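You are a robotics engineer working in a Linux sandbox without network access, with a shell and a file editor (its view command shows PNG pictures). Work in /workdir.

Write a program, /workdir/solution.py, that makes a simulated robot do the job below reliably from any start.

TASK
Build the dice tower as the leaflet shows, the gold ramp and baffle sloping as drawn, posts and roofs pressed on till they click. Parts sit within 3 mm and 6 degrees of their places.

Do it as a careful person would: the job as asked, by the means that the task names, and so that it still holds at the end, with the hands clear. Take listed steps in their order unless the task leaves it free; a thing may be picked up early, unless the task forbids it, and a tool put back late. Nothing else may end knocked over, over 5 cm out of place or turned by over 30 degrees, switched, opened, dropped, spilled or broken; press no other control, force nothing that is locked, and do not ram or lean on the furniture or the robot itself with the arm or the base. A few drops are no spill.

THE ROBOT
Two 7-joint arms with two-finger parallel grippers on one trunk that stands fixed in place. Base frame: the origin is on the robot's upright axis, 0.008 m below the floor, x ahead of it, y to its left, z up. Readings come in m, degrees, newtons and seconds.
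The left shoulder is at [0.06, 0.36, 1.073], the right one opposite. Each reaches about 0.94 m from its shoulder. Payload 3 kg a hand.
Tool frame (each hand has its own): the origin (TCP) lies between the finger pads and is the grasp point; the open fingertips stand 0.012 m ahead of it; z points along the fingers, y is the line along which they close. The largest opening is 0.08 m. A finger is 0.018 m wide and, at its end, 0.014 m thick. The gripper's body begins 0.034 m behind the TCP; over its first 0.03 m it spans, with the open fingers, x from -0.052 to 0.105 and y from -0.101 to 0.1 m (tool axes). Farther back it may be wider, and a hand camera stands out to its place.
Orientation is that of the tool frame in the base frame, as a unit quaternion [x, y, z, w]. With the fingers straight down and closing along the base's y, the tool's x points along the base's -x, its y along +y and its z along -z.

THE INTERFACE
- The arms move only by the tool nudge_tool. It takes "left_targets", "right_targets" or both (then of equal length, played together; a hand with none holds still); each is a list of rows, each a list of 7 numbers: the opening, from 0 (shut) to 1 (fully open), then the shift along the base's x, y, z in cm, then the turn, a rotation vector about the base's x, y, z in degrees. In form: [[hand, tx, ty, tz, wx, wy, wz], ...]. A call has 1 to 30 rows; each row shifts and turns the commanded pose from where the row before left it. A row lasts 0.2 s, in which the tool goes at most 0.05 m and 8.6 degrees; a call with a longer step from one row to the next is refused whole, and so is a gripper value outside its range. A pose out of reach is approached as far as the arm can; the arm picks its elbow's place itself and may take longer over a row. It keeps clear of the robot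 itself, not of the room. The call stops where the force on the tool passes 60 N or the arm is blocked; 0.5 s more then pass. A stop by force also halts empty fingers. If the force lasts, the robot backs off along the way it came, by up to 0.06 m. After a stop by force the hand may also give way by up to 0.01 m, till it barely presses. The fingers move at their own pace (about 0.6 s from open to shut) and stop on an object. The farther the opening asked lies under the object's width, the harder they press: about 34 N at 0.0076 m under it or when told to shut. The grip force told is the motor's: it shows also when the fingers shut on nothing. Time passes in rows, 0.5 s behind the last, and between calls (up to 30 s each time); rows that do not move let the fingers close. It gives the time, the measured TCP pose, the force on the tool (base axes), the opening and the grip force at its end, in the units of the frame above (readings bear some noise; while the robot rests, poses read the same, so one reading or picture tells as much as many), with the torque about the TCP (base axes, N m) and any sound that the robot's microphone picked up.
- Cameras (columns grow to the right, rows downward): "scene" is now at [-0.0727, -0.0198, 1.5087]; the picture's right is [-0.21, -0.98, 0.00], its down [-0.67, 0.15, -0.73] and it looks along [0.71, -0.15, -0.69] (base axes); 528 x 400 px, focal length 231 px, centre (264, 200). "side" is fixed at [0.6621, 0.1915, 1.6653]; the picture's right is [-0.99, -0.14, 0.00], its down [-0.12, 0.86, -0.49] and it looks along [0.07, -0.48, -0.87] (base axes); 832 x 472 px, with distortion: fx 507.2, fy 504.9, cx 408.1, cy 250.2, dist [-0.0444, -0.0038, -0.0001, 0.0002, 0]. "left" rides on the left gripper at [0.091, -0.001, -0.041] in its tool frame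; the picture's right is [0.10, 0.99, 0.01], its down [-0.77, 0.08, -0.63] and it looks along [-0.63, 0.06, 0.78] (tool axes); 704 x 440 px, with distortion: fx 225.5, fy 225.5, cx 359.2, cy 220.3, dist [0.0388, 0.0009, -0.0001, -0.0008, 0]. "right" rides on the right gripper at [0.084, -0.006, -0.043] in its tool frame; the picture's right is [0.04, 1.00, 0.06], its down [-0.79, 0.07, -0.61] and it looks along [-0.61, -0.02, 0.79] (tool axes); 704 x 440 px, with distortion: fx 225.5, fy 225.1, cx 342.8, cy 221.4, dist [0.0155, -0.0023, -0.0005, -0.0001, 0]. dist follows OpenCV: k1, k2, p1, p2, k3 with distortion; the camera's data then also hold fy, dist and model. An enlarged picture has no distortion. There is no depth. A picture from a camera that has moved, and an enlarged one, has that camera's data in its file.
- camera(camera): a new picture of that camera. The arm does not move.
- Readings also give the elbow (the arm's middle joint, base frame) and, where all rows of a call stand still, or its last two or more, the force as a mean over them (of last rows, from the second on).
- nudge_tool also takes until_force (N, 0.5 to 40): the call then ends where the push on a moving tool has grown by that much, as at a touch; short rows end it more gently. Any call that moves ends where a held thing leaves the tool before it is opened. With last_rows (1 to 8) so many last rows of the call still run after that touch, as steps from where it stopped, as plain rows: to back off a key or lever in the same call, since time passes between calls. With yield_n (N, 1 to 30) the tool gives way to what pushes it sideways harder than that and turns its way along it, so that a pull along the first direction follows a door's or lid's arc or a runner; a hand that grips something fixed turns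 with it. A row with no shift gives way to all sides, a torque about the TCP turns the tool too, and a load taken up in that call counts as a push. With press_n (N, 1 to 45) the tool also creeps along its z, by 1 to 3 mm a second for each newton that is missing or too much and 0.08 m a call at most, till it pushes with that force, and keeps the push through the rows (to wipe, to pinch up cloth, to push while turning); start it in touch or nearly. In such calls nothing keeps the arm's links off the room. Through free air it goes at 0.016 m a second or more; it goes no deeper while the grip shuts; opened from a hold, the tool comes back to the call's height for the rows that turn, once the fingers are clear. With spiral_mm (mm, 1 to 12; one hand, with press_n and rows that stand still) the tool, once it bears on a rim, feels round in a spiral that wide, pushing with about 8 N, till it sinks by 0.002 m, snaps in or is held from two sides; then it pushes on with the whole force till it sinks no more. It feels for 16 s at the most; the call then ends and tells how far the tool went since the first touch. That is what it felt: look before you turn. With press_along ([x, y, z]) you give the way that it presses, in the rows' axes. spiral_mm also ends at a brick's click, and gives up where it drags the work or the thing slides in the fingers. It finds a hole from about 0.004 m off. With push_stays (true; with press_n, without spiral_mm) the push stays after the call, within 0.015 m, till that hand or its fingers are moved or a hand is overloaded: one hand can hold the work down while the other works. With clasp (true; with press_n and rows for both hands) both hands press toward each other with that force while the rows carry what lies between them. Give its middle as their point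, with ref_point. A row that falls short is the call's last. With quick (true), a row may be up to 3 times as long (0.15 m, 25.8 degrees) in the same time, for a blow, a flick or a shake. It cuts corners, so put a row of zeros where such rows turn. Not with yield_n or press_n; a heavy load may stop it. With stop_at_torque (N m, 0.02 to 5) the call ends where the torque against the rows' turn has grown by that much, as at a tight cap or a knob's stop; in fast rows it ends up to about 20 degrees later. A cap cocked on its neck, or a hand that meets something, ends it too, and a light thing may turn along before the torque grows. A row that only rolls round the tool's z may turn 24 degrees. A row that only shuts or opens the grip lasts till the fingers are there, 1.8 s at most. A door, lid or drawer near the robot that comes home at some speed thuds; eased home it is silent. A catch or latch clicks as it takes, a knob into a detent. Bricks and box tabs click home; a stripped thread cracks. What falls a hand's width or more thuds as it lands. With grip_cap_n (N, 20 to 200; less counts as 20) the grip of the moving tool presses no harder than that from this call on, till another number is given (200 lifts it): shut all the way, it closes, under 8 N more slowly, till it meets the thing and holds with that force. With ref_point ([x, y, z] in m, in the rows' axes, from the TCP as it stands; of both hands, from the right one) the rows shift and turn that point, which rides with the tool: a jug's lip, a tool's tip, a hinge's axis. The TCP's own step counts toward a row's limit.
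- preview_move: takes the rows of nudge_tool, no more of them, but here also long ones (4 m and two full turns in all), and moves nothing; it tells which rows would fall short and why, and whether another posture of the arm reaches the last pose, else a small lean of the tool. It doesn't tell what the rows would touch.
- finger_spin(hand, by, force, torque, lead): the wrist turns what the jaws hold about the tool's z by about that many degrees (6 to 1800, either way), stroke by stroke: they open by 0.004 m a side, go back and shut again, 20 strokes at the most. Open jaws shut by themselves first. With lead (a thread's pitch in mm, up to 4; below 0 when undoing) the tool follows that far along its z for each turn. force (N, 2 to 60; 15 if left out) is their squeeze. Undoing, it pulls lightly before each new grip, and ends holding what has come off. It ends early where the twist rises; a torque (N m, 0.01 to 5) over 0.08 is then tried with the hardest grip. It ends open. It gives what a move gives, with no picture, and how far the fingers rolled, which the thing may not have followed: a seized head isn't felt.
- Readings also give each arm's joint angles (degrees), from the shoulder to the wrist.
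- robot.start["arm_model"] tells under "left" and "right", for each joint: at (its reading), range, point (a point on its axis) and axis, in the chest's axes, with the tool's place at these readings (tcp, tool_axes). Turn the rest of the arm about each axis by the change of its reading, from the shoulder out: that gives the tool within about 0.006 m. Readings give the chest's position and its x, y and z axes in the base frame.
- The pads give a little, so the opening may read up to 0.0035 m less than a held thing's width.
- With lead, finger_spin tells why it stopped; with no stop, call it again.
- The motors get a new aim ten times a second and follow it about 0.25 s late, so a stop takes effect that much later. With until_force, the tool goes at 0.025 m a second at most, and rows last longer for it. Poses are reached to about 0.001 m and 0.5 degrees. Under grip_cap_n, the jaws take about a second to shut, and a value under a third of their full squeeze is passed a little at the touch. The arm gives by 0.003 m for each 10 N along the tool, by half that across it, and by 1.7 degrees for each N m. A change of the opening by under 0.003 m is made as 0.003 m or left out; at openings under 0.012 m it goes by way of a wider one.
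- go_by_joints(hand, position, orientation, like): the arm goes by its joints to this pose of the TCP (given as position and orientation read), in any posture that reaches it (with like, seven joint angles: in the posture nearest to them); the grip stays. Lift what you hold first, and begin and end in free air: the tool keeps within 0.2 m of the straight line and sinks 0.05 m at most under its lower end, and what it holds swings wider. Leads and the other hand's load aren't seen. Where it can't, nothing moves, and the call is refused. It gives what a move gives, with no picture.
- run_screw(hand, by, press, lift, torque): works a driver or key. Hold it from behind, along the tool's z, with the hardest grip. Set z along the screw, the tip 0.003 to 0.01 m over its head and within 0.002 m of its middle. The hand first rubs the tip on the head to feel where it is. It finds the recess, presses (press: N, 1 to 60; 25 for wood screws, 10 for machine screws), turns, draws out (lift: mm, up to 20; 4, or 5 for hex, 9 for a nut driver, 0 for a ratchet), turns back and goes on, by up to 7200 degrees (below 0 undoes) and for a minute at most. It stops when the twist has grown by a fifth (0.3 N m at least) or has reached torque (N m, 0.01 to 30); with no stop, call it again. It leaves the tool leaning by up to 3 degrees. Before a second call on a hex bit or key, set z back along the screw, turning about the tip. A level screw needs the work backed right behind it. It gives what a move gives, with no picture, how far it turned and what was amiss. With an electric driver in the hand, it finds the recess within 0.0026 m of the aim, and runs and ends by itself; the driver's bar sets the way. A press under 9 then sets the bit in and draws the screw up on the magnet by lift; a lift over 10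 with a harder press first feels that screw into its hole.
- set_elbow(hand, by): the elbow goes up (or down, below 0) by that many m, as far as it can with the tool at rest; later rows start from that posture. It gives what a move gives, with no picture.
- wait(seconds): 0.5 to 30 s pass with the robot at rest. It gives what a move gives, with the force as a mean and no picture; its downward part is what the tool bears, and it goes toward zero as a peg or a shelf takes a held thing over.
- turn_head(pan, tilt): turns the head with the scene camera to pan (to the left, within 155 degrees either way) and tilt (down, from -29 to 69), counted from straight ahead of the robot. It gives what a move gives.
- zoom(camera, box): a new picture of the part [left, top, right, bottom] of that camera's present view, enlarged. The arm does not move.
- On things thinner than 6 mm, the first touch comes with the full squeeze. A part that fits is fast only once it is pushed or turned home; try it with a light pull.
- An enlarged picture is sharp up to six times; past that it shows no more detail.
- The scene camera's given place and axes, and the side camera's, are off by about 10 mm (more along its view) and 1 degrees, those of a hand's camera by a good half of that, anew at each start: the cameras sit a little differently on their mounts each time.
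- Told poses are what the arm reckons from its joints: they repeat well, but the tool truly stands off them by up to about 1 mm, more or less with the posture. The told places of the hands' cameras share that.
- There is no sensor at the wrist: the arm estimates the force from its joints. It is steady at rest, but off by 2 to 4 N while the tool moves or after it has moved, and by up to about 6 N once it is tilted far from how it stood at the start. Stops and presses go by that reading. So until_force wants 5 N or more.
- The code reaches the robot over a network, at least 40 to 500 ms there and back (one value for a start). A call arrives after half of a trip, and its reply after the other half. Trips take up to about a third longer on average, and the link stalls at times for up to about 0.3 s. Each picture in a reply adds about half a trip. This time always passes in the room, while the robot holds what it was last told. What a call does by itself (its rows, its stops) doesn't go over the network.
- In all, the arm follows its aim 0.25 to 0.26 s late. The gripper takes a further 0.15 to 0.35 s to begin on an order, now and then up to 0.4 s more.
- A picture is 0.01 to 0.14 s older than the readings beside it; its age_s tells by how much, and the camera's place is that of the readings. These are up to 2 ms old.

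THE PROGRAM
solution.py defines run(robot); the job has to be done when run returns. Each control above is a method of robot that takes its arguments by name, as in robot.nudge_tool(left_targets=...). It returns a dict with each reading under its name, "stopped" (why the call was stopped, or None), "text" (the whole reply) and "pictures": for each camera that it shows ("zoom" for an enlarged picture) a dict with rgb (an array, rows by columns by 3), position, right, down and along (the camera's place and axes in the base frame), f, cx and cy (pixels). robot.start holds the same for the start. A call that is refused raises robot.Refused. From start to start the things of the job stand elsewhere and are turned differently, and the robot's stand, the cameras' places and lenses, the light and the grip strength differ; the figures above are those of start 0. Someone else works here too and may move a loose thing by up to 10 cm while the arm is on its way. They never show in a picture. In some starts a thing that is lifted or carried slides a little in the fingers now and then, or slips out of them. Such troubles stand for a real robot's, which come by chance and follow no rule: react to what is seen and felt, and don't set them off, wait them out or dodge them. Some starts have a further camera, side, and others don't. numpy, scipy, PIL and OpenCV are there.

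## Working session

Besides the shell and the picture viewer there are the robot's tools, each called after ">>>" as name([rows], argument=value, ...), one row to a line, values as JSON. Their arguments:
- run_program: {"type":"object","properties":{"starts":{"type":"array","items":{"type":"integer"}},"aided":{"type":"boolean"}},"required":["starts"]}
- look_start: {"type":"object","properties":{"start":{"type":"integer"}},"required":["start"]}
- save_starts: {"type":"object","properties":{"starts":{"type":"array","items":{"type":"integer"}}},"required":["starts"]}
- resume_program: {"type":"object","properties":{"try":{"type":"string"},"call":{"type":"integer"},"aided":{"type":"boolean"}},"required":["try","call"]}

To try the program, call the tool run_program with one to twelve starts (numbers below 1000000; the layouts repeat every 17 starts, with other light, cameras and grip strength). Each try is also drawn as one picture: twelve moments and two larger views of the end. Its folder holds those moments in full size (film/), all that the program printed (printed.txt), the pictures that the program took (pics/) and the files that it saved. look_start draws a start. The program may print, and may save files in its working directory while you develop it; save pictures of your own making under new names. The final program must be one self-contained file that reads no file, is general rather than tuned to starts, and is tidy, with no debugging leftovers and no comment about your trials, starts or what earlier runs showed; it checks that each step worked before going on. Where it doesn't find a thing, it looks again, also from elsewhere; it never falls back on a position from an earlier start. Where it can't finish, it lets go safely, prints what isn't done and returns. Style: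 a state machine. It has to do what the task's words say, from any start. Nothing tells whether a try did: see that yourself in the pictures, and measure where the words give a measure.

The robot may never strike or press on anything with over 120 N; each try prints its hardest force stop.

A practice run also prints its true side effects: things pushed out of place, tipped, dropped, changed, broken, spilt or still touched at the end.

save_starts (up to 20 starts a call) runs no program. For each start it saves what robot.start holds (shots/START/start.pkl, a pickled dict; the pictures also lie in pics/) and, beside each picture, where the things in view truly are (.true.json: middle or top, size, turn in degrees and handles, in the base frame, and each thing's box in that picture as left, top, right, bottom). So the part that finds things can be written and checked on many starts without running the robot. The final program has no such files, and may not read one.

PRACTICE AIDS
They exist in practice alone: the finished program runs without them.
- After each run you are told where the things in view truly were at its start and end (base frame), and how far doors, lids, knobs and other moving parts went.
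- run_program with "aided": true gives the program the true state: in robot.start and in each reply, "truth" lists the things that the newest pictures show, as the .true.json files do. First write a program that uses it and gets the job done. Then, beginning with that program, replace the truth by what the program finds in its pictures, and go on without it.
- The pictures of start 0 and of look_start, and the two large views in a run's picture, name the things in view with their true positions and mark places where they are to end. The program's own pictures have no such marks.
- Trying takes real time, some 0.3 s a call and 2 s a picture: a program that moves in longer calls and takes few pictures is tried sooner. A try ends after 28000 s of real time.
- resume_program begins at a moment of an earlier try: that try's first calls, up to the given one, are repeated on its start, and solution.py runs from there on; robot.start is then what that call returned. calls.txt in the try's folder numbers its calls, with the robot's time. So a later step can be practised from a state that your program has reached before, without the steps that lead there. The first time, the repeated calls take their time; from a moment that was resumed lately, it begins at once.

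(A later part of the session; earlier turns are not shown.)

>>> run_program(starts=[1,2,3,7,8,10,11,12,13,14,15,16], aided=true)

```text
start 1: the program ran to its end; ended at 744 s after 357 calls; force stops 0; side effects: keep post2 is still touched; picture: runs/016_start1/film.png
truly, at the start (base frame, m): tower courtyard middle [0.784, -0.042, 0.75], turned -90.0 degrees; dice ramp middle [0.862, 0.29, 0.751], turned -48.0 degrees; gate wall middle [0.778, 0.162, 0.764], turned 96.0 degrees; window wall middle [0.735, 0.158, 0.764], turned 96.0 degrees; plain wall middle [0.738, -0.314, 0.764], turned 96.0 degrees; window wall middle [0.821, 0.167, 0.764], turned 96.0 degrees; plain wall middle [0.692, 0.154, 0.764], turned 96.0 degrees; window wall middle [0.823, -0.305, 0.764], turned -84.0 degrees; plain wall middle [0.781, -0.31, 0.764], turned 96.0 degrees; window wall middle [0.866, -0.301, 0.764], turned -84.0 degrees; dice baffle middle [0.662, 0.271, 0.75], turned -49.0 degrees; battlement crown middle [0.779, -0.455, 0.745], turned -98.0 degrees; grooved post middle [0.702, 0.055, 0.802], turned -84.0 degrees; grooved post middle [0.745, 0.059, 0.802], turned -84.0 degrees; grooved post middle [0.788, 0.063, 0.802], turned -84.0 degrees; grooved post middle [0.83, 0.067, 0.802], turned -84.0 degrees
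truly, at the end (base frame, m): tower courtyard middle [0.617, -0.052, 0.75], turned 8.0 degrees; dice ramp middle [0.611, -0.009, 0.763], turned 8.0 degrees; gate wall middle [0.778, 0.162, 0.764], turned 96.0 degrees; window wall middle [0.735, 0.158, 0.764], turned 96.0 degrees; plain wall middle [0.738, -0.314, 0.764], turned 96.0 degrees; window wall middle [0.821, 0.167, 0.764], turned 96.0 degrees; plain wall middle [0.692, 0.154, 0.764], turned 96.0 degrees; window wall middle [0.823, -0.305, 0.764], turned -84.0 degrees; plain wall middle [0.781, -0.31, 0.764], turned 96.0 degrees; window wall middle [0.866, -0.301, 0.764], turned -84.0 degrees; dice baffle middle [0.662, 0.271, 0.75], turned -49.0 degrees; battlement crown middle [0.779, -0.455, 0.745], turned -98.0 degrees; grooved post middle [0.642, 0.033, 0.804], turned -82.0 degrees; grooved post middle [0.653, -0.04, 0.804], turned -172.0 degrees; grooved post middle [0.579, -0.051, 0.804], turned -172.0 degrees; grooved post middle [0.83, 0.067, 0.802], turned -84.0 degrees
Trouble('the post does not go into its seat')
parts 3 calls 357 secs 1333

start 2: the program ran to its end; ended at 338 s after 130 calls; force stops 0; side effects: none; picture: runs/016_start2/film.png
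truly, at the start (base frame, m): tower courtyard middle [0.769, 0.025, 0.751], turned -61.0 degrees; dice ramp middle [0.756, 0.439, 0.752], turned -83.0 degrees; gate wall middle [0.818, -0.2, 0.764], turned -77.0 degrees; window wall middle [0.777, -0.209, 0.764], turned -77.0 degrees; plain wall middle [0.9, -0.182, 0.764], turned 103.0 degrees; window wall middle [0.675, 0.25, 0.764], turned -77.0 degrees; plain wall middle [0.757, 0.268, 0.764], turned -77.0 degrees; window wall middle [0.859, -0.191, 0.764], turned -77.0 degrees; plain wall middle [0.716, 0.259, 0.764], turned 103.0 degrees; window wall middle [0.798, 0.277, 0.764], turned -77.0 degrees; dice baffle middle [0.604, 0.332, 0.751], turned -40.0 degrees; battlement crown middle [0.865, -0.327, 0.746], turned -67.0 degrees; grooved post middle [0.697, 0.152, 0.802], turned -77.0 degrees; grooved post middle [0.738, 0.161, 0.802], turned -77.0 degrees; grooved post middle [0.778, 0.171, 0.802], turned -77.0 degrees; grooved post middle [0.819, 0.18, 0.802], turned -77.0 degrees
truly, at the end (base frame, m): tower courtyard middle [0.601, 0.09, 0.751], turned -166.0 degrees; dice ramp middle [0.759, 0.449, 0.752], turned -80.0 degrees; gate wall middle [0.818, -0.2, 0.764], turned -77.0 degrees; window wall middle [0.777, -0.209, 0.764], turned -77.0 degrees; plain wall middle [0.9, -0.182, 0.764], turned 103.0 degrees; window wall middle [0.675, 0.25, 0.764], turned -77.0 degrees; plain wall middle [0.757, 0.268, 0.764], turned -77.0 degrees; window wall middle [0.859, -0.191, 0.764], turned -77.0 degrees; plain wall middle [0.716, 0.259, 0.764], turned 103.0 degrees; window wall middle [0.798, 0.277, 0.764], turned -77.0 degrees; dice baffle middle [0.604, 0.332, 0.751], turned -40.0 degrees; battlement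 crown middle [0.865, -0.327, 0.746], turned -67.0 degrees; grooved post middle [0.697, 0.152, 0.802], turned -77.0 degrees; grooved post middle [0.738, 0.161, 0.802], turned -77.0 degrees; grooved post middle [0.778, 0.171, 0.802], turned -77.0 degrees; grooved post middle [0.819, 0.18, 0.802], turned -77.0 degrees
Missing('the ramp is not where it was')
parts 0 calls 130 secs 764

start 3: the program ran to its end; ended at 1325 s after 698 calls; force stops 0; side effects: none; picture: runs/016_start3/film.png
truly, at the start (base frame, m): tower courtyard middle [0.828, -0.185, 0.749], turned -131.0 degrees; dice ramp middle [0.783, 0.135, 0.75], turned -86.0 degrees; gate wall middle [0.814, 0.046, 0.762], turned -91.0 degrees; window wall middle [0.855, 0.045, 0.762], turned -91.0 degrees; plain wall middle [0.773, 0.047, 0.762], turned -91.0 degrees; window wall middle [0.762, -0.423, 0.762], turned -91.0 degrees; plain wall middle [0.721, -0.422, 0.762], turned -91.0 degrees; window wall middle [0.803, -0.424, 0.762], turned -91.0 degrees; plain wall middle [0.732, 0.048, 0.762], turned -91.0 degrees; window wall middle [0.844, -0.425, 0.762], turned -91.0 degrees; dice baffle middle [0.637, 0.152, 0.749], turned -101.0 degrees; battlement crown middle [0.731, -0.574, 0.743], turned -107.0 degrees; grooved post middle [0.73, -0.052, 0.798], turned -91.0 degrees; grooved post middle [0.771, -0.053, 0.798], turned -91.0 degrees; grooved post middle [0.812, -0.054, 0.798], turned -91.0 degrees; grooved post middle [0.853, -0.055, 0.798], turned -91.0 degrees
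truly, at the end (base frame, m): tower courtyard middle [0.622, -0.03, 0.749], turned 176.0 degrees; dice ramp middle [0.62, -0.072, 0.761], turned 176.0 degrees; gate wall middle [0.622, -0.037, 0.773], turned 176.0 degrees; window wall middle [0.622, -0.036, 0.823], turned 176.0 degrees; plain wall middle [0.655, -0.074, 0.773], turned -94.0 degrees; window wall middle [0.584, -0.07, 0.823], turned -94.0 degrees; plain wall middle [0.617, -0.107, 0.773], turned 176.0 degrees; window wall middle [0.617, -0.107, 0.823], turned 176.0 degrees; plain wall middle [0.584, -0.07, 0.773], turned -94.0 degrees; window wall middle [0.655, -0.074, 0.823], turned -94.0 degrees; dice baffle middle [0.62, -0.072, 0.81], turned 176.0 degrees; battlement crown middle [0.619, -0.072, 0.856], turned -4.0 degrees; grooved post middle [0.586, -0.034, 0.8], turned -4.0 degrees; grooved post middle [0.582, -0.105, 0.8], turned -4.0 degrees; grooved post middle [0.657, -0.039, 0.8], turned -4.0 degrees; grooved post middle [0.652, -0.11, 0.8], turned -4.0 degrees
parts 19 calls 698 secs 1688

start 7: the program ran to its end; ended at 1241 s after 771 calls; force stops 0; side effects: keep high1 is still touched; picture: runs/016_start7/film.png
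truly, at the start (base frame, m): tower courtyard middle [0.67, -0.286, 0.754], turned -117.0 degrees; dice ramp middle [0.848, -0.03, 0.755], turned -107.0 degrees; gate wall middle [0.709, -0.077, 0.768], turned -102.0 degrees; window wall middle [0.61, -0.536, 0.768], turned -102.0 degrees; plain wall middle [0.789, -0.094, 0.768], turned -102.0 degrees; window wall middle [0.69, -0.554, 0.768], turned 78.0 degrees; plain wall middle [0.65, -0.545, 0.768], turned -102.0 degrees; window wall middle [0.749, -0.086, 0.768], turned 78.0 degrees; plain wall middle [0.829, -0.103, 0.768], turned -102.0 degrees; window wall middle [0.73, -0.562, 0.768], turned -102.0 degrees; dice baffle middle [0.641, 0.036, 0.754], turned -108.0 degrees; battlement crown middle [0.744, -0.659, 0.749], turned -74.0 degrees; grooved post middle [0.688, -0.175, 0.804], turned -102.0 degrees; grooved post middle [0.728, -0.183, 0.804], turned -102.0 degrees; grooved post middle [0.768, -0.192, 0.804], turned -102.0 degrees; grooved post middle [0.808, -0.201, 0.804], turned -102.0 degrees
truly, at the end (base frame, m): tower courtyard middle [0.679, -0.286, 0.754], turned -117.0 degrees; dice ramp middle [0.716, -0.305, 0.767], turned -117.0 degrees; gate wall middle [0.685, -0.289, 0.779], turned -117.0 degrees; window wall middle [0.7, -0.336, 0.829], turned 153.0 degrees; plain wall middle [0.733, -0.273, 0.779], turned 153.0 degrees; window wall middle [0.746, -0.327, 0.886], turned 63.0 degrees; plain wall middle [0.7, -0.336, 0.779], turned 153.0 degrees; window wall middle [0.685, -0.289, 0.829], turned 63.0 degrees; plain wall middle [0.748, -0.321, 0.779], turned -117.0 degrees; window wall middle [0.73, -0.562, 0.768], turned -102.0 degrees; dice baffle middle [0.716, -0.305,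 0.816], turned -117.0 degrees; battlement crown middle [0.744, -0.659, 0.749], turned -74.0 degrees; grooved post middle [0.668, -0.32, 0.806], turned -117.0 degrees; grooved post middle [0.701, -0.257, 0.806], turned -27.0 degrees; grooved post middle [0.764, -0.29, 0.806], turned -27.0 degrees; grooved post middle [0.731, -0.353, 0.806], turned -117.0 degrees
Trouble('the window wall does not go into its seat')
parts 12 calls 771 secs 1581

start 8: the program ran to its end; ended at 523 s after 281 calls; force stops 0; side effects: none; picture: runs/016_start8/film.png
truly, at the start (base frame, m): tower courtyard middle [0.738, -0.174, 0.746], turned -99.0 degrees; dice ramp middle [0.892, 0.23, 0.747], turned -44.0 degrees; gate wall middle [0.809, -0.423, 0.759], turned -93.0 degrees; window wall middle [0.793, 0.048, 0.759], turned 87.0 degrees; plain wall middle [0.75, 0.051, 0.759], turned -93.0 degrees; window wall middle [0.835, 0.046, 0.759], turned -93.0 degrees; plain wall middle [0.682, -0.416, 0.759], turned 87.0 degrees; window wall middle [0.766, -0.421, 0.759], turned -93.0 degrees; plain wall middle [0.708, 0.053, 0.759], turned 87.0 degrees; window wall middle [0.724, -0.419, 0.759], turned 87.0 degrees; dice baffle middle [0.692, 0.186, 0.746], turned -51.0 degrees; battlement crown middle [0.854, -0.527, 0.74], turned -72.0 degrees; grooved post middle [0.702, -0.047, 0.797], turned -93.0 degrees; grooved post middle [0.745, -0.049, 0.797], turned -93.0 degrees; grooved post middle [0.787, -0.052, 0.797], turned -93.0 degrees; grooved post middle [0.829, -0.054, 0.797], turned -93.0 degrees
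truly, at the end (base frame, m): tower courtyard middle [0.601, 0.014, 0.746], turned 179.0 degrees; dice ramp middle [0.601, -0.03, 0.758], turned 179.0 degrees; gate wall middle [0.602, 0.007, 0.771], turned 178.0 degrees; window wall middle [0.793, 0.048, 0.759], turned 87.0 degrees; plain wall middle [0.75, 0.051, 0.759], turned -93.0 degrees; window wall middle [0.835, 0.046, 0.759], turned -93.0 degrees; plain wall middle [0.682, -0.416, 0.759], turned 87.0 degrees; window wall middle [0.766, -0.421, 0.759], turned -93.0 degrees; plain wall middle [0.688, 0.052, 0.756], turned 35.0 degrees; window wall middle [0.724, -0.419, 0.759], turned 87.0 degrees; dice baffle middle [0.692, 0.186, 0.746], turned -51.0 degrees; battlement crown middle [0.854, -0.527, 0.74], turned -72.0 degrees; grooved post middle [0.638, 0.006, 0.799], turned -1.0 degrees; grooved post middle [0.563, -0.065, 0.799], turned -2.0 degrees; grooved post middle [0.565, 0.008, 0.799], turned -1.0 degrees; grooved post middle [0.636, -0.067, 0.799], turned -1.0 degrees
Missing('the plain wall is not where it was')
parts 6 calls 281 secs 947

start 10: the program ran to its end; ended at 1065 s after 660 calls; force stops 1, the hardest at 60 N; side effects: none; picture: runs/016_start10/film.png
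truly, at the start (base frame, m): tower courtyard middle [0.729, -0.05, 0.752], turned -83.0 degrees; dice ramp middle [0.943, 0.299, 0.753], turned -127.0 degrees; gate wall middle [0.748, 0.16, 0.765], turned -84.0 degrees; window wall middle [0.789, 0.164, 0.765], turned -84.0 degrees; plain wall middle [0.707, 0.156, 0.765], turned -84.0 degrees; window wall middle [0.794, -0.308, 0.765], turned -84.0 degrees; plain wall middle [0.83, 0.168, 0.765], turned -84.0 degrees; window wall middle [0.835, -0.304, 0.765], turned -84.0 degrees; plain wall middle [0.753, -0.312, 0.765], turned -84.0 degrees; window wall middle [0.876, -0.3, 0.765], turned -84.0 degrees; dice baffle middle [0.644, 0.322, 0.752], turned -51.0 degrees; battlement crown middle [0.823, -0.439, 0.747], turned -105.0 degrees; grooved post middle [0.717, 0.056, 0.802], turned -84.0 degrees; grooved post middle [0.758, 0.06, 0.802], turned -84.0 degrees; grooved post middle [0.799, 0.064, 0.802], turned -84.0 degrees; grooved post middle [0.84, 0.068, 0.802], turned -84.0 degrees
truly, at the end (base frame, m): tower courtyard middle [0.613, 0.008, 0.752], turned -174.0 degrees; dice ramp middle [0.617, -0.034, 0.764], turned -174.0 degrees; gate wall middle [0.614, 0.001, 0.776], turned 6.0 degrees; window wall middle [0.653, -0.03, 0.827], turned -84.0 degrees; plain wall middle [0.582, -0.038, 0.776], turned -84.0 degrees; window wall middle [0.582, -0.038, 0.827], turned -84.0 degrees; plain wall middle [0.652, -0.03, 0.776], turned -84.0 degrees; window wall middle [0.621, -0.069, 0.827], turned -174.0 degrees; plain wall middle [0.621, -0.069, 0.776], turned -174.0 degrees; window wall middle [0.614, 0.001, 0.827], turned 6.0 degrees; dice baffle middle [0.617, -0.034, 0.813], turned -174.0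 degrees; battlement crown middle [0.618, -0.034, 0.86], turned -83.0 degrees; grooved post middle [0.656, -0.065, 0.804], turned -173.0 degrees; grooved post middle [0.649, 0.005, 0.804], turned -174.0 degrees; grooved post middle [0.578, -0.002, 0.804], turned -173.0 degrees; grooved post middle [0.586, -0.073, 0.804], turned -174.0 degrees
parts 19 calls 660 secs 1496

start 11: the program ran to its end; ended at 1191 s after 733 calls; force stops 0; side effects: none; picture: runs/016_start11/film.png
truly, at the start (base frame, m): tower courtyard middle [0.754, -0.109, 0.76], turned -65.0 degrees; dice ramp middle [0.874, -0.229, 0.761], turned -114.0 degrees; gate wall middle [0.851, -0.365, 0.773], turned -89.0 degrees; window wall middle [0.726, -0.368, 0.773], turned -89.0 degrees; plain wall middle [0.757, 0.103, 0.773], turned -89.0 degrees; window wall middle [0.768, -0.367, 0.773], turned -89.0 degrees; plain wall middle [0.799, 0.104, 0.773], turned -89.0 degrees; window wall middle [0.84, 0.105, 0.773], turned -89.0 degrees; plain wall middle [0.715, 0.102, 0.773], turned -89.0 degrees; window wall middle [0.809, -0.366, 0.773], turned -89.0 degrees; dice baffle middle [0.652, 0.246, 0.76], turned -65.0 degrees; battlement crown middle [0.809, -0.53, 0.755], turned -115.0 degrees; grooved post middle [0.718, 0.002, 0.811], turned -89.0 degrees; grooved post middle [0.759, 0.003, 0.811], turned -89.0 degrees; grooved post middle [0.801, 0.004, 0.811], turned -89.0 degrees; grooved post middle [0.843, 0.005, 0.811], turned -89.0 degrees
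truly, at the end (base frame, m): tower courtyard middle [0.727, -0.14, 0.76], turned 29.0 degrees; dice ramp middle [0.707, -0.103, 0.772], turned 29.0 degrees; gate wall middle [0.724, -0.134, 0.785], turned -151.0 degrees; window wall middle [0.724, -0.135, 0.836], turned -151.0 degrees; plain wall middle [0.675, -0.121, 0.785], turned -61.0 degrees; window wall middle [0.738, -0.086, 0.836], turned -61.0 degrees; plain wall middle [0.738, -0.085, 0.785], turned -61.0 degrees; window wall middle [0.689, -0.072, 0.836], turned -151.0 degrees; plain wall middle [0.689, -0.072, 0.785], turned -151.0 degrees; window wall middle [0.675, -0.121, 0.836], turned -61.0 degrees; dice baffle middle [0.707, -0.103, 0.823], turned 29.0 degrees; battlement crown middle [0.707, -0.103, 0.869], turned -151.0 degrees; grooved post middle [0.756, -0.117, 0.813], turned -61.0 degrees; grooved post middle [0.693, -0.152, 0.813], turned -61.0 degrees; grooved post middle [0.721, -0.054, 0.813], turned -151.0 degrees; grooved post middle [0.658, -0.089, 0.813], turned -151.0 degrees
parts 19 calls 733 secs 1549

start 12: the program ran to its end; ended at 358 s after 107 calls; force stops 0; side effects: none; picture: runs/016_start12/film.png
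truly, at the start (base frame, m): tower courtyard middle [0.828, -0.161, 0.749], turned -83.0 degrees; dice ramp middle [0.911, 0.165, 0.75], turned -76.0 degrees; gate wall middle [0.791, -0.403, 0.762], turned -91.0 degrees; window wall middle [0.708, -0.401, 0.762], turned -91.0 degrees; plain wall middle [0.833, -0.404, 0.762], turned 89.0 degrees; window wall middle [0.75, -0.402, 0.762], turned -91.0 degrees; plain wall middle [0.761, 0.068, 0.762], turned -91.0 degrees; window wall middle [0.844, 0.066, 0.762], turned -91.0 degrees; plain wall middle [0.72, 0.069, 0.762], turned -91.0 degrees; window wall middle [0.803, 0.067, 0.762], turned 89.0 degrees; dice baffle middle [0.72, 0.211, 0.749], turned -129.0 degrees; battlement crown middle [0.63, -0.521, 0.744], turned -96.0 degrees; grooved post middle [0.717, -0.031, 0.799], turned -91.0 degrees; grooved post middle [0.759, -0.032, 0.799], turned -91.0 degrees; grooved post middle [0.8, -0.033, 0.799], turned -91.0 degrees; grooved post middle [0.842, -0.034, 0.799], turned -91.0 degrees
truly, at the end (base frame, m): tower courtyard middle [0.631, -0.102, 0.749], turned -171.0 degrees; dice ramp middle [0.844, 0.169, 0.75], turned -57.0 degrees; gate wall middle [0.791, -0.403, 0.762], turned -91.0 degrees; window wall middle [0.708, -0.401, 0.762], turned -91.0 degrees; plain wall middle [0.833, -0.404, 0.762], turned 89.0 degrees; window wall middle [0.75, -0.402, 0.762], turned -91.0 degrees; plain wall middle [0.761, 0.068, 0.762], turned -91.0 degrees; window wall middle [0.844, 0.066, 0.762], turned -91.0 degrees; plain wall middle [0.72, 0.069, 0.762], turned -91.0 degrees; window wall middle [0.803, 0.067, 0.762], turned 89.0 degrees; dice baffle middle [0.72, 0.211, 0.749], turned -129.0 degrees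; battlement crown middle [0.63, -0.521, 0.744], turned -96.0 degrees; grooved post middle [0.717, -0.031, 0.799], turned -91.0 degrees; grooved post middle [0.759, -0.032, 0.799], turned -91.0 degrees; grooved post middle [0.8, -0.033, 0.799], turned -91.0 degrees; grooved post middle [0.842, -0.034, 0.799], turned -91.0 degrees
Missing('the ramp is not where it was')
parts 0 calls 107 secs 1026

start 13: the program ran to its end; ended at 913 s after 580 calls; force stops 0; side effects: keep high1 is still touched; picture: runs/016_start13/film.png
truly, at the start (base frame, m): tower courtyard middle [0.684, -0.159, 0.76], turned -95.0 degrees; dice ramp middle [0.84, 0.163, 0.761], turned -73.0 degrees; gate wall middle [0.816, -0.425, 0.773], turned 88.0 degrees; window wall middle [0.692, -0.421, 0.773], turned -92.0 degrees; plain wall middle [0.79, 0.046, 0.773], turned -92.0 degrees; window wall middle [0.749, 0.047, 0.773], turned -92.0 degrees; plain wall middle [0.734, -0.423, 0.773], turned -92.0 degrees; window wall middle [0.775, -0.424, 0.773], turned -92.0 degrees; plain wall middle [0.832, 0.044, 0.773], turned -92.0 degrees; window wall middle [0.708, 0.048, 0.773], turned 88.0 degrees; dice baffle middle [0.607, 0.11, 0.76], turned -117.0 degrees; battlement crown middle [0.637, -0.606, 0.755], turned -111.0 degrees; grooved post middle [0.705, -0.052, 0.81], turned -92.0 degrees; grooved post middle [0.746, -0.053, 0.81], turned -92.0 degrees; grooved post middle [0.787, -0.054, 0.81], turned -92.0 degrees; grooved post middle [0.828, -0.056, 0.81], turned -92.0 degrees
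truly, at the end (base frame, m): tower courtyard middle [0.596, -0.086, 0.76], turned 176.0 degrees; dice ramp middle [0.593, -0.128, 0.772], turned 176.0 degrees; gate wall middle [0.596, -0.092, 0.785], turned -5.0 degrees; window wall middle [0.596, -0.092, 0.835], turned 176.0 degrees; plain wall middle [0.558, -0.125, 0.785], turned -94.0 degrees; window wall middle [0.629, -0.139, 0.891], turned -94.0 degrees; plain wall middle [0.629, -0.13, 0.785], turned -94.0 degrees; window wall middle [0.591, -0.163, 0.835], turned 176.0 degrees; plain wall middle [0.59, -0.163, 0.785], turned 176.0 degrees; window wall middle [0.558, -0.125, 0.835], turned 85.0 degrees; dice baffle middle [0.593, -0.128, 0.822], turned 176.0 degrees; battlement crown middle [0.637, -0.606, 0.755], turned -111.0 degrees; grooved post middle [0.626, -0.166, 0.812], turned -4.0 degrees; grooved post middle [0.555, -0.161, 0.812], turned -4.0 degrees; grooved post middle [0.561, -0.09, 0.812], turned -4.0 degrees; grooved post middle [0.631, -0.095, 0.812], turned -4.0 degrees
Trouble('the window wall does not go into its seat')
parts 13 calls 580 secs 1413

start 14: the program ran to its end; ended at 950 s after 578 calls; force stops 0; side effects: none; picture: runs/016_start14/film.png
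truly, at the start (base frame, m): tower courtyard middle [0.784, -0.204, 0.751], turned -78.0 degrees; dice ramp middle [0.784, 0.087, 0.752], turned -53.0 degrees; gate wall middle [0.847, -0.004, 0.764], turned 84.0 degrees; window wall middle [0.671, -0.458, 0.764], turned -96.0 degrees; plain wall middle [0.797, -0.472, 0.764], turned 84.0 degrees; window wall middle [0.713, -0.463, 0.764], turned -96.0 degrees; plain wall middle [0.755, -0.467, 0.764], turned 84.0 degrees; window wall middle [0.805, 0.0, 0.764], turned 84.0 degrees; plain wall middle [0.721, 0.009, 0.764], turned 84.0 degrees; window wall middle [0.763, 0.005, 0.764], turned 84.0 degrees; dice baffle middle [0.647, 0.121, 0.751], turned -87.0 degrees; battlement crown middle [0.704, -0.59, 0.746], turned -116.0 degrees; grooved post middle [0.71, -0.09, 0.802], turned -96.0 degrees; grooved post middle [0.752, -0.095, 0.802], turned -96.0 degrees; grooved post middle [0.794, -0.099, 0.802], turned -96.0 degrees; grooved post middle [0.836, -0.104, 0.802], turned -96.0 degrees
truly, at the end (base frame, m): tower courtyard middle [0.603, -0.121, 0.751], turned 169.0 degrees; dice ramp middle [0.595, -0.163, 0.763], turned 169.0 degrees; gate wall middle [0.602, -0.127, 0.776], turned -11.0 degrees; window wall middle [0.588, -0.199, 0.828], turned 169.0 degrees; plain wall middle [0.631, -0.17, 0.776], turned 79.0 degrees; window wall middle [0.631, -0.17, 0.828], turned -101.0 degrees; plain wall middle [0.589, -0.199, 0.776], turned -10.0 degrees; window wall middle [0.602, -0.127, 0.828], turned -11.0 degrees; plain wall middle [0.56, -0.156, 0.776], turned 79.0 degrees; window wall middle [0.56, -0.156, 0.828], turned 79.0 degrees; dice baffle middle [0.595, -0.163, 0.814], turned 169.0 degrees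; battlement crown middle [0.595, -0.163, 0.862], turned -101.0 degrees; grooved post middle [0.553, -0.192, 0.804], turned -101.0 degrees; grooved post middle [0.638, -0.134, 0.804], turned -11.0 degrees; grooved post middle [0.566, -0.121, 0.804], turned -11.0 degrees; grooved post middle [0.624, -0.206, 0.804], turned -11.0 degrees
parts 19 calls 578 secs 1422

start 15: the program ran to its end; ended at 300 s after 113 calls; force stops 0; side effects: none; picture: runs/016_start15/film.png
truly, at the start (base frame, m): tower courtyard middle [0.824, -0.146, 0.764], turned -125.0 degrees; dice ramp middle [0.888, 0.175, 0.765], turned -70.0 degrees; gate wall middle [0.865, 0.08, 0.778], turned -91.0 degrees; window wall middle [0.727, -0.388, 0.778], turned -91.0 degrees; plain wall middle [0.779, 0.082, 0.778], turned -91.0 degrees; window wall middle [0.77, -0.388, 0.778], turned -91.0 degrees; plain wall middle [0.822, 0.081, 0.778], turned -91.0 degrees; window wall middle [0.736, 0.082, 0.778], turned 89.0 degrees; plain wall middle [0.813, -0.389, 0.778], turned 89.0 degrees; window wall middle [0.856, -0.39, 0.778], turned -91.0 degrees; dice baffle middle [0.695, 0.194, 0.764], turned -77.0 degrees; battlement crown middle [0.696, -0.53, 0.758], turned -91.0 degrees; grooved post middle [0.734, -0.018, 0.816], turned -91.0 degrees; grooved post middle [0.777, -0.018, 0.816], turned -91.0 degrees; grooved post middle [0.82, -0.019, 0.816], turned -91.0 degrees; grooved post middle [0.863, -0.02, 0.816], turned -91.0 degrees
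truly, at the end (base frame, m): tower courtyard middle [0.638, -0.001, 0.764], turned 175.0 degrees; dice ramp middle [0.963, 0.15, 0.765], turned -73.0 degrees; gate wall middle [0.865, 0.08, 0.778], turned -91.0 degrees; window wall middle [0.727, -0.388, 0.778], turned -91.0 degrees; plain wall middle [0.779, 0.082, 0.778], turned -91.0 degrees; window wall middle [0.77, -0.388, 0.778], turned -91.0 degrees; plain wall middle [0.822, 0.081, 0.778], turned -91.0 degrees; window wall middle [0.736, 0.082, 0.778], turned 89.0 degrees; plain wall middle [0.813, -0.389, 0.778], turned 89.0 degrees; window wall middle [0.856, -0.39, 0.778], turned -91.0 degrees; dice baffle middle [0.695, 0.194, 0.764], turned -77.0 degrees; battlement crown middle [0.696, -0.53, 0.758], turned -91.0 degrees; grooved post middle [0.734, -0.018, 0.816], turned -91.0 degrees; grooved post middle [0.777, -0.018, 0.816], turned -91.0 degrees; grooved post middle [0.82, -0.019, 0.816], turned -91.0 degrees; grooved post middle [0.863, -0.02, 0.816], turned -91.0 degrees
Missing('the ramp is not where it was')
parts 0 calls 113 secs 688

start 16: the program ran to its end; ended at 943 s after 599 calls; force stops 0; side effects: keep high2 is still touched; picture: runs/016_start16/film.png
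truly, at the start (base frame, m): tower courtyard middle [0.716, -0.285, 0.76], turned -101.0 degrees; dice ramp middle [0.899, 0.089, 0.761], turned -83.0 degrees; gate wall middle [0.722, -0.055, 0.773], turned -100.0 degrees; window wall middle [0.637, -0.518, 0.773], turned -100.0 degrees; plain wall middle [0.762, -0.062, 0.773], turned -100.0 degrees; window wall middle [0.718, -0.532, 0.773], turned -100.0 degrees; plain wall middle [0.678, -0.525, 0.773], turned 80.0 degrees; window wall middle [0.802, -0.07, 0.773], turned 80.0 degrees; plain wall middle [0.758, -0.539, 0.773], turned 80.0 degrees; window wall middle [0.842, -0.077, 0.773], turned 80.0 degrees; dice baffle middle [0.722, 0.049, 0.76], turned -132.0 degrees; battlement crown middle [0.74, -0.69, 0.755], turned -78.0 degrees; grooved post middle [0.704, -0.154, 0.81], turned -100.0 degrees; grooved post middle [0.744, -0.161, 0.81], turned -100.0 degrees; grooved post middle [0.784, -0.168, 0.81], turned -100.0 degrees; grooved post middle [0.824, -0.175, 0.81], turned -100.0 degrees
truly, at the end (base frame, m): tower courtyard middle [0.591, -0.147, 0.76], turned 169.0 degrees; dice ramp middle [0.583, -0.188, 0.772], turned 169.0 degrees; gate wall middle [0.59, -0.153, 0.784], turned 168.0 degrees; window wall middle [0.576, -0.222, 0.835], turned 169.0 degrees; plain wall middle [0.576, -0.222, 0.784], turned 169.0 degrees; window wall middle [0.618, -0.195, 0.835], turned -101.0 degrees; plain wall middle [0.549, -0.18, 0.784], turned 79.0 degrees; window wall middle [0.551, -0.179, 0.893], turned 79.0 degrees; plain wall middle [0.618, -0.194, 0.784], turned 79.0 degrees; window wall middle [0.842, -0.077, 0.773], turned 80.0 degrees; dice baffle middle [0.583, -0.187, 0.822], turned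 168.0 degrees; battlement crown middle [0.74, -0.69, 0.755], turned -78.0 degrees; grooved post middle [0.541, -0.215, 0.812], turned -102.0 degrees; grooved post middle [0.624, -0.16, 0.812], turned -11.0 degrees; grooved post middle [0.611, -0.229, 0.812], turned -11.0 degrees; grooved post middle [0.555, -0.146, 0.812], turned -11.0 degrees
Trouble('the window wall does not go into its seat')
parts 12 calls 599 secs 1429
```

```bash
cd /workdir && ls && ls dev src && wc -l src/* && cat src/10_geometry.py src/20_kit.py
```

```text
dev
mont.py
pics
runs
shots
solution.py
src
start0
summ.py
summ2.py
v
dev:
ba.pkl
ba.py
build.sh
court.pkl
court2.pkl
court3.pkl
exp10.py
exp_reach.py
fix_tables.py
hooks.py
lg.sh
lib0.py
lib1.py
lib2.py
m2.py
m3.py
m4.py
m5.py
m6.py
m_court.py
maps.py
meas.py
off.py
resume.sh
run_job.py
run_survey.py
s1.py
show.py
stat.py
sub.py
t_hand.py
t_site.py
tables
tools.py

src:
10_geometry.py
20_kit.py
30_vision.py
40_arm.py
50_table.py
60_scout.py
70_planner.py
80_handling.py
90_job.py
  198 src/10_geometry.py
  151 src/20_kit.py
  240 src/30_vision.py
  176 src/40_arm.py
  113 src/50_table.py
  363 src/60_scout.py
  285 src/70_planner.py
  175 src/80_handling.py
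   81 src/90_job.py
 1782 total
import copy
import functools
import itertools
from dataclasses import dataclass

import cv2
import numpy as np
from scipy import ndimage
from scipy.spatial import ConvexHull
from scipy.spatial.transform import Rotation

# Lengths are in millimetres and angles in degrees. A pose is a 4 x 4 matrix.


# ---------------------------------------------------------------- geometry

def shift(x=0.0, y=0.0, z=0.0):
    pose = np.eye(4)
    pose[:3, 3] = x, y, z
    return pose


def turn(x=0.0, y=0.0, z=0.0):
    """The pose that turns by this rotation vector."""
    pose = np.eye(4)
    pose[:3, :3] = cv2.Rodrigues(np.radians([float(x), float(y), float(z)]))[0]
    return pose


def moved(values):
    """The pose of three shifts and a rotation vector."""
    return shift(*values[:3]) @ turn(*values[3:6])


def swell(centre, factor):
    return shift(*centre) @ np.diag([factor, factor, factor, 1]) @ shift(*-centre)


def inverse(pose):
    return np.linalg.inv(pose)


def frame_of(origin, x, y):
    pose = np.zeros(np.shape(origin)[:-1] + (4, 4))
    pose[..., :3, :] = np.stack([x, y, np.cross(x, y), origin], -1)
    pose[..., 3, 3] = 1
    return pose


def carry(pose, points):
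    """The points as a pose carries them, or as each of a stack of poses does."""
    offset = pose[:3, 3] if pose.ndim == 2 else pose[..., None, :3, 3]
    return np.asarray(points, float) @ np.swapaxes(pose[..., :3, :3], -1, -2) + offset


def place_of(pose):
    return pose[:3, 3].copy()


def yaw_of(pose):
    return float(np.degrees(np.arctan2(pose[1, 0], pose[0, 0])))


def tilt_of(pose):
    return float(np.degrees(np.arccos(np.clip(pose[2, 2], -1, 1))))


def turn_between(a, b):
    """The rotation vector, in base axes, that takes pose a to pose b."""
    return Rotation.from_matrix(b[:3, :3] @ a[:3, :3].T).as_rotvec(degrees=True)


def length(vectors):
    return np.linalg.norm(vectors, axis=-1)


def dot(a, b):
    return (a * b).sum(-1)


def unit(vectors):
    return vectors / np.maximum(length(vectors), 1e-12)[..., None]


def wrap(angle, period=360.0):
    return (angle + period / 2) % period - period / 2


def box(x0, x1, y0, y1, z0, z1):
    return np.array(list(itertools.product((x0, x1), (y0, y1), (z0, z1))), float)


def ring(radius, z, x=0.0, y=0.0, sides=24):
    angles = np.arange(sides) * 2 * np.pi / sides
    return np.c_[x + radius * np.cos(angles), y + radius * np.sin(angles), np.full(sides, z)]


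def prism(profile, y0, y1):
    return np.array([(x, y, z) for x, z in profile for y in (y0, y1)], float)


def hull(*corners):
    return np.vstack(corners)


def four_ways(solids):
    return [carry(turn(z=90 * k), solid) for k in range(4) for solid in solids]


def outline(corners, closed=True):
    corners = np.asarray(corners, float)
    return list(zip(corners, np.roll(corners, -1, axis=0)))[:None if closed else -1]


def rectangle(x0, x1, y0, y1):
    return np.array([(x0, y0, 0), (x1, y0, 0), (x1, y1, 0), (x0, y1, 0)], float)


def span(reach, step):
    return np.arange(-(reach // step), reach // step + 1) * float(step)


def grid(*axes):
    return np.stack(np.meshgrid(*axes, indexing='ij'), -1).reshape(-1, len(axes)).astype(float)


def surface(solids, spacing):
    """Points all over the faces of convex solids."""
    points = []
    for solid in solids:
        for a, b, c in solid[ConvexHull(solid).simplices]:
            steps = np.linspace(0, 1, 2 + int(2 * max(length(b - a), length(c - a)) / spacing))
            shares = grid(steps, steps)
            points.append(a + shares[shares.sum(1) < 1.001] @ [b - a, c - a])
    points = np.vstack(points)
    return np.vstack([points[np.unique(np.round(points / spacing), axis=0, return_index=True)[1]], *solids])


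class Shape:
    """A union of convex solids, with points along the edges that a camera can see."""

    def __init__(self, solids, marks=(), scale=1.0, spacing=1.5):
        self.solids = [np.asarray(solid, float) * scale for solid in solids]
        self.corners = np.vstack(self.solids)
        self.middle = (self.corners.min(0) + self.corners.max(0)) / 2
        self.radius = length(self.corners - self.middle).max()
        meshes = [ConvexHull(solid) for solid in self.solids]
        self.planes = [np.unique(mesh.equations.round(6), axis=0) for mesh in meshes]
        rows = []
        for mesh in meshes:
            for face, neighbours in enumerate(mesh.neighbors):
                for corner, other in enumerate(neighbours):
                    one, two = mesh.equations[face, :3], mesh.equations[other, :3]
                    if other > face and one @ two < 0.9999:
                        a, b = mesh.points[np.delete(mesh.simplices[face], corner)]
                        rows += self._along(a, b, one, two, spacing)
        rows = np.array(rows)
        filled = self._filled_around(rows[:, 0], rows[:, 1], rows[:, 2])
        smooth = (rows[:, 2] * rows[:, 3]).sum(1) > 0.94
        real = np.where(smooth, filled < 0.56, (abs(filled - 0.5) > 0.04) & (filled < 0.9))
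        rows, smooth, filled = rows[real], smooth[real], filled[real]
        drawn = [row for a, b in marks
                 for row in self._along(a * scale, b * scale, np.zeros(3), np.zeros(3), spacing)]
        rows = np.concatenate([rows, np.reshape(drawn, (-1, 4, 3))])
        self.points, self.tangents, self.face_a, self.face_b = rows.transpose(1, 0, 2)
        self.smooth = np.r_[smooth, np.zeros(len(drawn), bool)]
        self.hollow = np.r_[filled > 0.56, np.zeros(len(drawn), bool)]
        self.drawn = np.arange(len(rows)) >= len(smooth)

    @staticmethod
    def _along(a, b, face_a, face_b, spacing):
        count = max(1, int(round(length(b - a) / spacing)))
        return [(a + (b - a) * (k + 0.5) / count, unit(b - a), face_a, face_b) for k in range(count)]

    def _filled_around(self, points, tangents, normals):
        """The share of a small circle round each edge point that lies in the shape."""
        angles = (np.arange(36) + 0.5)[:, None, None] * np.pi / 18
        circle = points + 0.1 * (np.cos(angles) * normals + np.sin(angles) * np.cross(tangents, normals))
        return (self.distance(circle.reshape(-1, 3)) < 0).reshape(36, -1).mean(0)

    def distance(self, points):
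        """How far each point is outside the shape at least; below zero inside."""
        return np.min([(points @ planes[:, :3].T + planes[:, 3]).max(1) for planes in self.planes], axis=0)

    def hides(self, points, eye, grow):
        """Which points the shape, grown by so much, hides from the eye."""
        hidden = np.zeros(len(points), bool)
        rays = unit(points - eye)
        reach = length(points - eye)
        near = np.flatnonzero(length(np.cross(rays, self.middle - eye)) < self.radius + 2 * abs(grow))
        for planes in self.planes if len(near) else ():
            rate = rays[near] @ planes[:, :3].T
            rate[abs(rate) < 1e-9] = 1e-9
            meet = (grow - planes[:, 3] - planes[:, :3] @ eye) / rate
            enter = np.where(rate < 0, meet, 0).max(1)
            leave = np.where(rate > 0, meet, np.inf).min(1)
            hidden[near] |= (enter < leave) & (enter < reach[near] - 0.2)
        return hidden


# ----------------------------------------------------------------- the kit

DOWN = turn(y=180)
PAD_MIDDLE = 3.0
PLINTH = 16.0
CORNER = 38.0
SLOTS = (-66.0, -22.0, 22.0, 66.0)
SLOT_FLOOR = 4.0


@dataclass(eq=False)
class Grip:
    """The tool's pose in a part's frame, the width there, and how much less this grip is liked."""
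    pose: np.ndarray
    width: float
    cost: float

    @property
    def opening(self):
        return max(self.width + 9, 15.0)


class Kind:
    """A sort of part.

    Its turns leave it looking the same, its rests are how it can lie, and its
    tops are level places by which a fingertip can draw it over the table.
    """

    def __init__(self, name, colour, scale, solids, marks=(), turns=1, holds=(), tips=(), pale=(), tops=(), stands=True):
        self.name, self.colour, self.stands = name, colour, stands
        self.tops = [(np.multiply(point, scale), cost) for point, cost in tops]
        self.shape = Shape([*solids, *pale], marks, scale)
        self.painted = Shape(solids, (), scale) if pale else self.shape
        self.turns = [turn(z=360 * k / turns) for k in range(turns)]
        self.grips = [
            Grip(shift(*np.multiply(point, scale)) @ turn(z=heading) @ turn(y=-lean) @ DOWN @ shift(z=-PAD_MIDDLE),
                 width * scale, cost)
            for point, headings, leans, width, cost in holds for heading in headings for lean in leans]
        self.tools = np.array([[twist @ grip.pose for twist in self.turns] for grip in self.grips])
        self.rests = [shift(z=-carry(tip, self.shape.corners)[:, 2].min()) @ tip for tip in (np.eye(4), *tips)]


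@dataclass(eq=False)
class Seat:
    """A part's place in the courtyard's frame.

    Ledges are the heights over that place at which a badly aimed part lands.
    From as high as slide the part is guided, and gets home by itself.
    """
    kind: Kind
    pose: np.ndarray
    ledges: tuple
    slide: float
    clicks: bool


class Kit:
    """The parts at the size that this kit has, and the leaflet's steps."""

    def __init__(self, scale):
        self.scale = scale
        self.courtyard = self._courtyard()
        self.ramp, self.baffle = self._ramp(), self._baffle()
        self.post, self.crown, self.roof = self._post(), self._crown(), self._roof()
        self.gate, self.plain, self.window = map(self._wall, ('gate wall', 'plain wall', 'window wall'))
        self.post_rack = Kind('post rack', 'warm', scale, [box(-93, 93, -18, 18, 0, 15)], turns=2)
        self.wall_rack = Kind('wall rack', 'warm', scale, [box(-88, 88, -42, 42, 0, 15)], turns=2)
        self.leaflet = self._leaflet()
        sides = range(4)
        self.steps = [
            self._seats(self.ramp, (0, 0, -3), [0], [3]),
            self._seats(self.post, (CORNER, CORNER, -10), sides, [10], clicks=True),
            self._seats(self.gate, (-CORNER, 0, 0), [0], [119, 105], slide=90),
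            self._seats(self.plain, (-CORNER, 0, 0), [1, 2, 3], [119, 105], slide=90),
            self._seats(self.baffle, (0, 0, 50), [0], [69, 55], slide=8),
            self._seats(self.window, (-CORNER, 0, 54), sides, [65, 51], slide=36),
            self._seats(self.crown, (0, 0, 105), [0], [14]),
            self._seats(self.roof, (CORNER, CORNER, 110), sides, [9], clicks=True)]

    def _seats(self, kind, place, sides, ledges, slide=0, clicks=False):
        return [Seat(kind, turn(z=90 * side) @ shift(*np.multiply(place, self.scale)),
                     tuple(np.multiply(ledges, self.scale)), slide * self.scale, clicks) for side in sides]

    def _courtyard(self):
        """Its origin is the tower's middle on the plinth, with the lawn toward -x."""
        solids = [box(-56, 56, -56, 56, -14, 0), box(-146, -56, -56, 56, -14, -10), box(-146, -140, -56, 56, -14, 10)]
        solids += [box(-146, -140, y, y + 12, 10, 14) for y in range(-56, 45, 20)]
        for y in (-56, 50):
            solids.append(box(-146, -58, y, y + 6, -14, 10))
            solids += [box(x, x + 12, y, y + 6, 10, 14) for x in range(-130, -69, 20)]
        hollows = [rectangle(-27.5, 27.5, -25.5, 25.5)] + four_ways([rectangle(28.7, 47.3, 28.7, 47.3)])
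        holds = [((x, y, 4), (0, 180), (-15, 0, 15), 6, cost) for x, cost in ((-72, 0), (-114, 2)) for y in (-53, 53)]
        holds.append(((-143, 0, 4), (90, 270), (-15, 0, 15), 6, 4))
        return Kind('courtyard', 'green', self.scale, solids, sum(map(outline, hollows), []), holds=holds)

    @staticmethod
    def _leaflet():
        """A tent card with its foot at the origin, cut in slices so that a height map follows its slope."""
        slope = carry(turn(y=30), [0, 0, 1])[::2]
        steps = np.linspace(0, 296, 21)
        solids = [prism([low * slope, high * slope, (high * slope[0], 0), (low * slope[0], 0)], -205, 205)
                  for low, high in zip(steps, steps[1:])]
        lines = [((0, -196, z), (0, 196, z)) for z in (9.5, 94, 180, 265)]
        lines += [((0, y, 94), (0, y, 265)) for y in span(196, 98)]
        return Kind('leaflet', 'blue', 1.0, solids, carry(turn(y=30), lines))

    def _ramp(self):
        wedge = prism([(-27, 0), (-27, 4.5), (17, 32), (27, 32), (27, 0)], -25, 25)
        holds = [((x, 0, z), (0, 180), span(48, 8), 50, cost)
                 for x, z, cost in ((12, 18, 0), (17, 28, 1.5), (0, 17, 2), (-10, 15, 6))]
        tops = [((22, 0, 32), 0), ((20, -17, 32), 5), ((20, 17, 32), 5)]
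        return Kind('ramp', 'warm', self.scale, [wedge], holds=holds, tops=tops)

    def _baffle(self):
        solids = [box(-43, -24, -28.2, 28.2, 0, 4), box(24, 43, -28.2, 28.2, 0, 4),
                  box(-24, 24, 24, 43, 0, 4), box(-24, 24, -43, -24, 0, 4),
                  prism([(-27, 0), (-27, 30), (-20, 30), (-1, 5), (-1, 0)], -24, 24)]
        holds = [((-13, 0, z), (0, 180), span(40, 5), 48, cost) for z, cost in ((17, 0), (23, 1))]
        return Kind('baffle', 'warm', self.scale, solids, holds=holds, tops=[((34, 0, 4), 0), ((-23.5, 0, 30), 2)])

    def _post(self):
        solids = four_ways([hull(box(2.45, 9, 2.45, 9, 10, 111), box(4.3, 9, 4.3, 9, 115, 115))])
        solids += [box(-9, 9, -9, 9, 0.7, 10), box(-4.7, 4.7, -4.7, 4.7, 0, 115),
                   hull(ring(4, 115), ring(4, 126), ring(2.6, 129))]
        return Kind('post', 'blue', self.scale, solids, turns=4, holds=[((0, 0, 102), (0,), span(50, 5), 18, 0)])

    def _wall(self, name):
        gate = name == 'gate wall'
        jamb = hull(box(-2.1, 2.1, 20, 30.6, 0, 50), box(-1.7, 1.7, 33, 33, 2, 48))
        solids = [box(-2.1, 2.1, -20, 20, 40 if gate else 0, 50), jamb, jamb * [1, -1, 1]]
        lines = [((20 if gate else 11, z), (30.2, z)) for z in grid([10, 20, 30, 40], [-0.3, 0.3]).sum(1)]
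        lines += [((30.2, 0), (30.2, 50)), ((20, 10), (20, 20)), ((20, 30), (20, 40)), ((10, 40), (10, 50))]
        joints = [np.c_[[x, x], line] * [1, side, 1] for line in lines for x in (-2.1, 2.1) for side in (-1, 1)]
        holds = [((0, 0, 48), (90,), span(20, 10), 4, 0), ((0, 0, 47), (0,), span(50, 5), 66, 1)]
        return Kind(name, 'warm', self.scale, solids, joints, turns=2, holds=holds, stands=False)

    def _crown(self):
        side = [box(27, 52, -52, 52, 0, 5), box(46, 52, -22, 22, 5, 14)]
        side += [box(46, 52, y, y + 10, 14, 19) for y in (-22, -5, 12)]
        holes = sum(map(outline, four_ways([ring(4.7, 5, CORNER, CORNER)])), [])
        return Kind('crown', 'blue', self.scale, four_ways(side), holes, turns=4,
                    holds=[((49, 0, 17), (90, 270), span(20, 10), 6, 0)],
                    tops=[(point, 0) for point in four_ways([(33, 0, 5)])])

    def _roof(self):
        solids = [hull(ring(12.55, 16), ring(6, 26.6)), hull(ring(6, 26.6), ring(0.8, 40))]
        return Kind('roof', 'red', self.scale, solids, turns=24, holds=[((0, 0, 15), (0,), span(36, 12), 24.5, 0)],
                    pale=[hull(ring(12.1, 0), ring(12.1, 16))])
```

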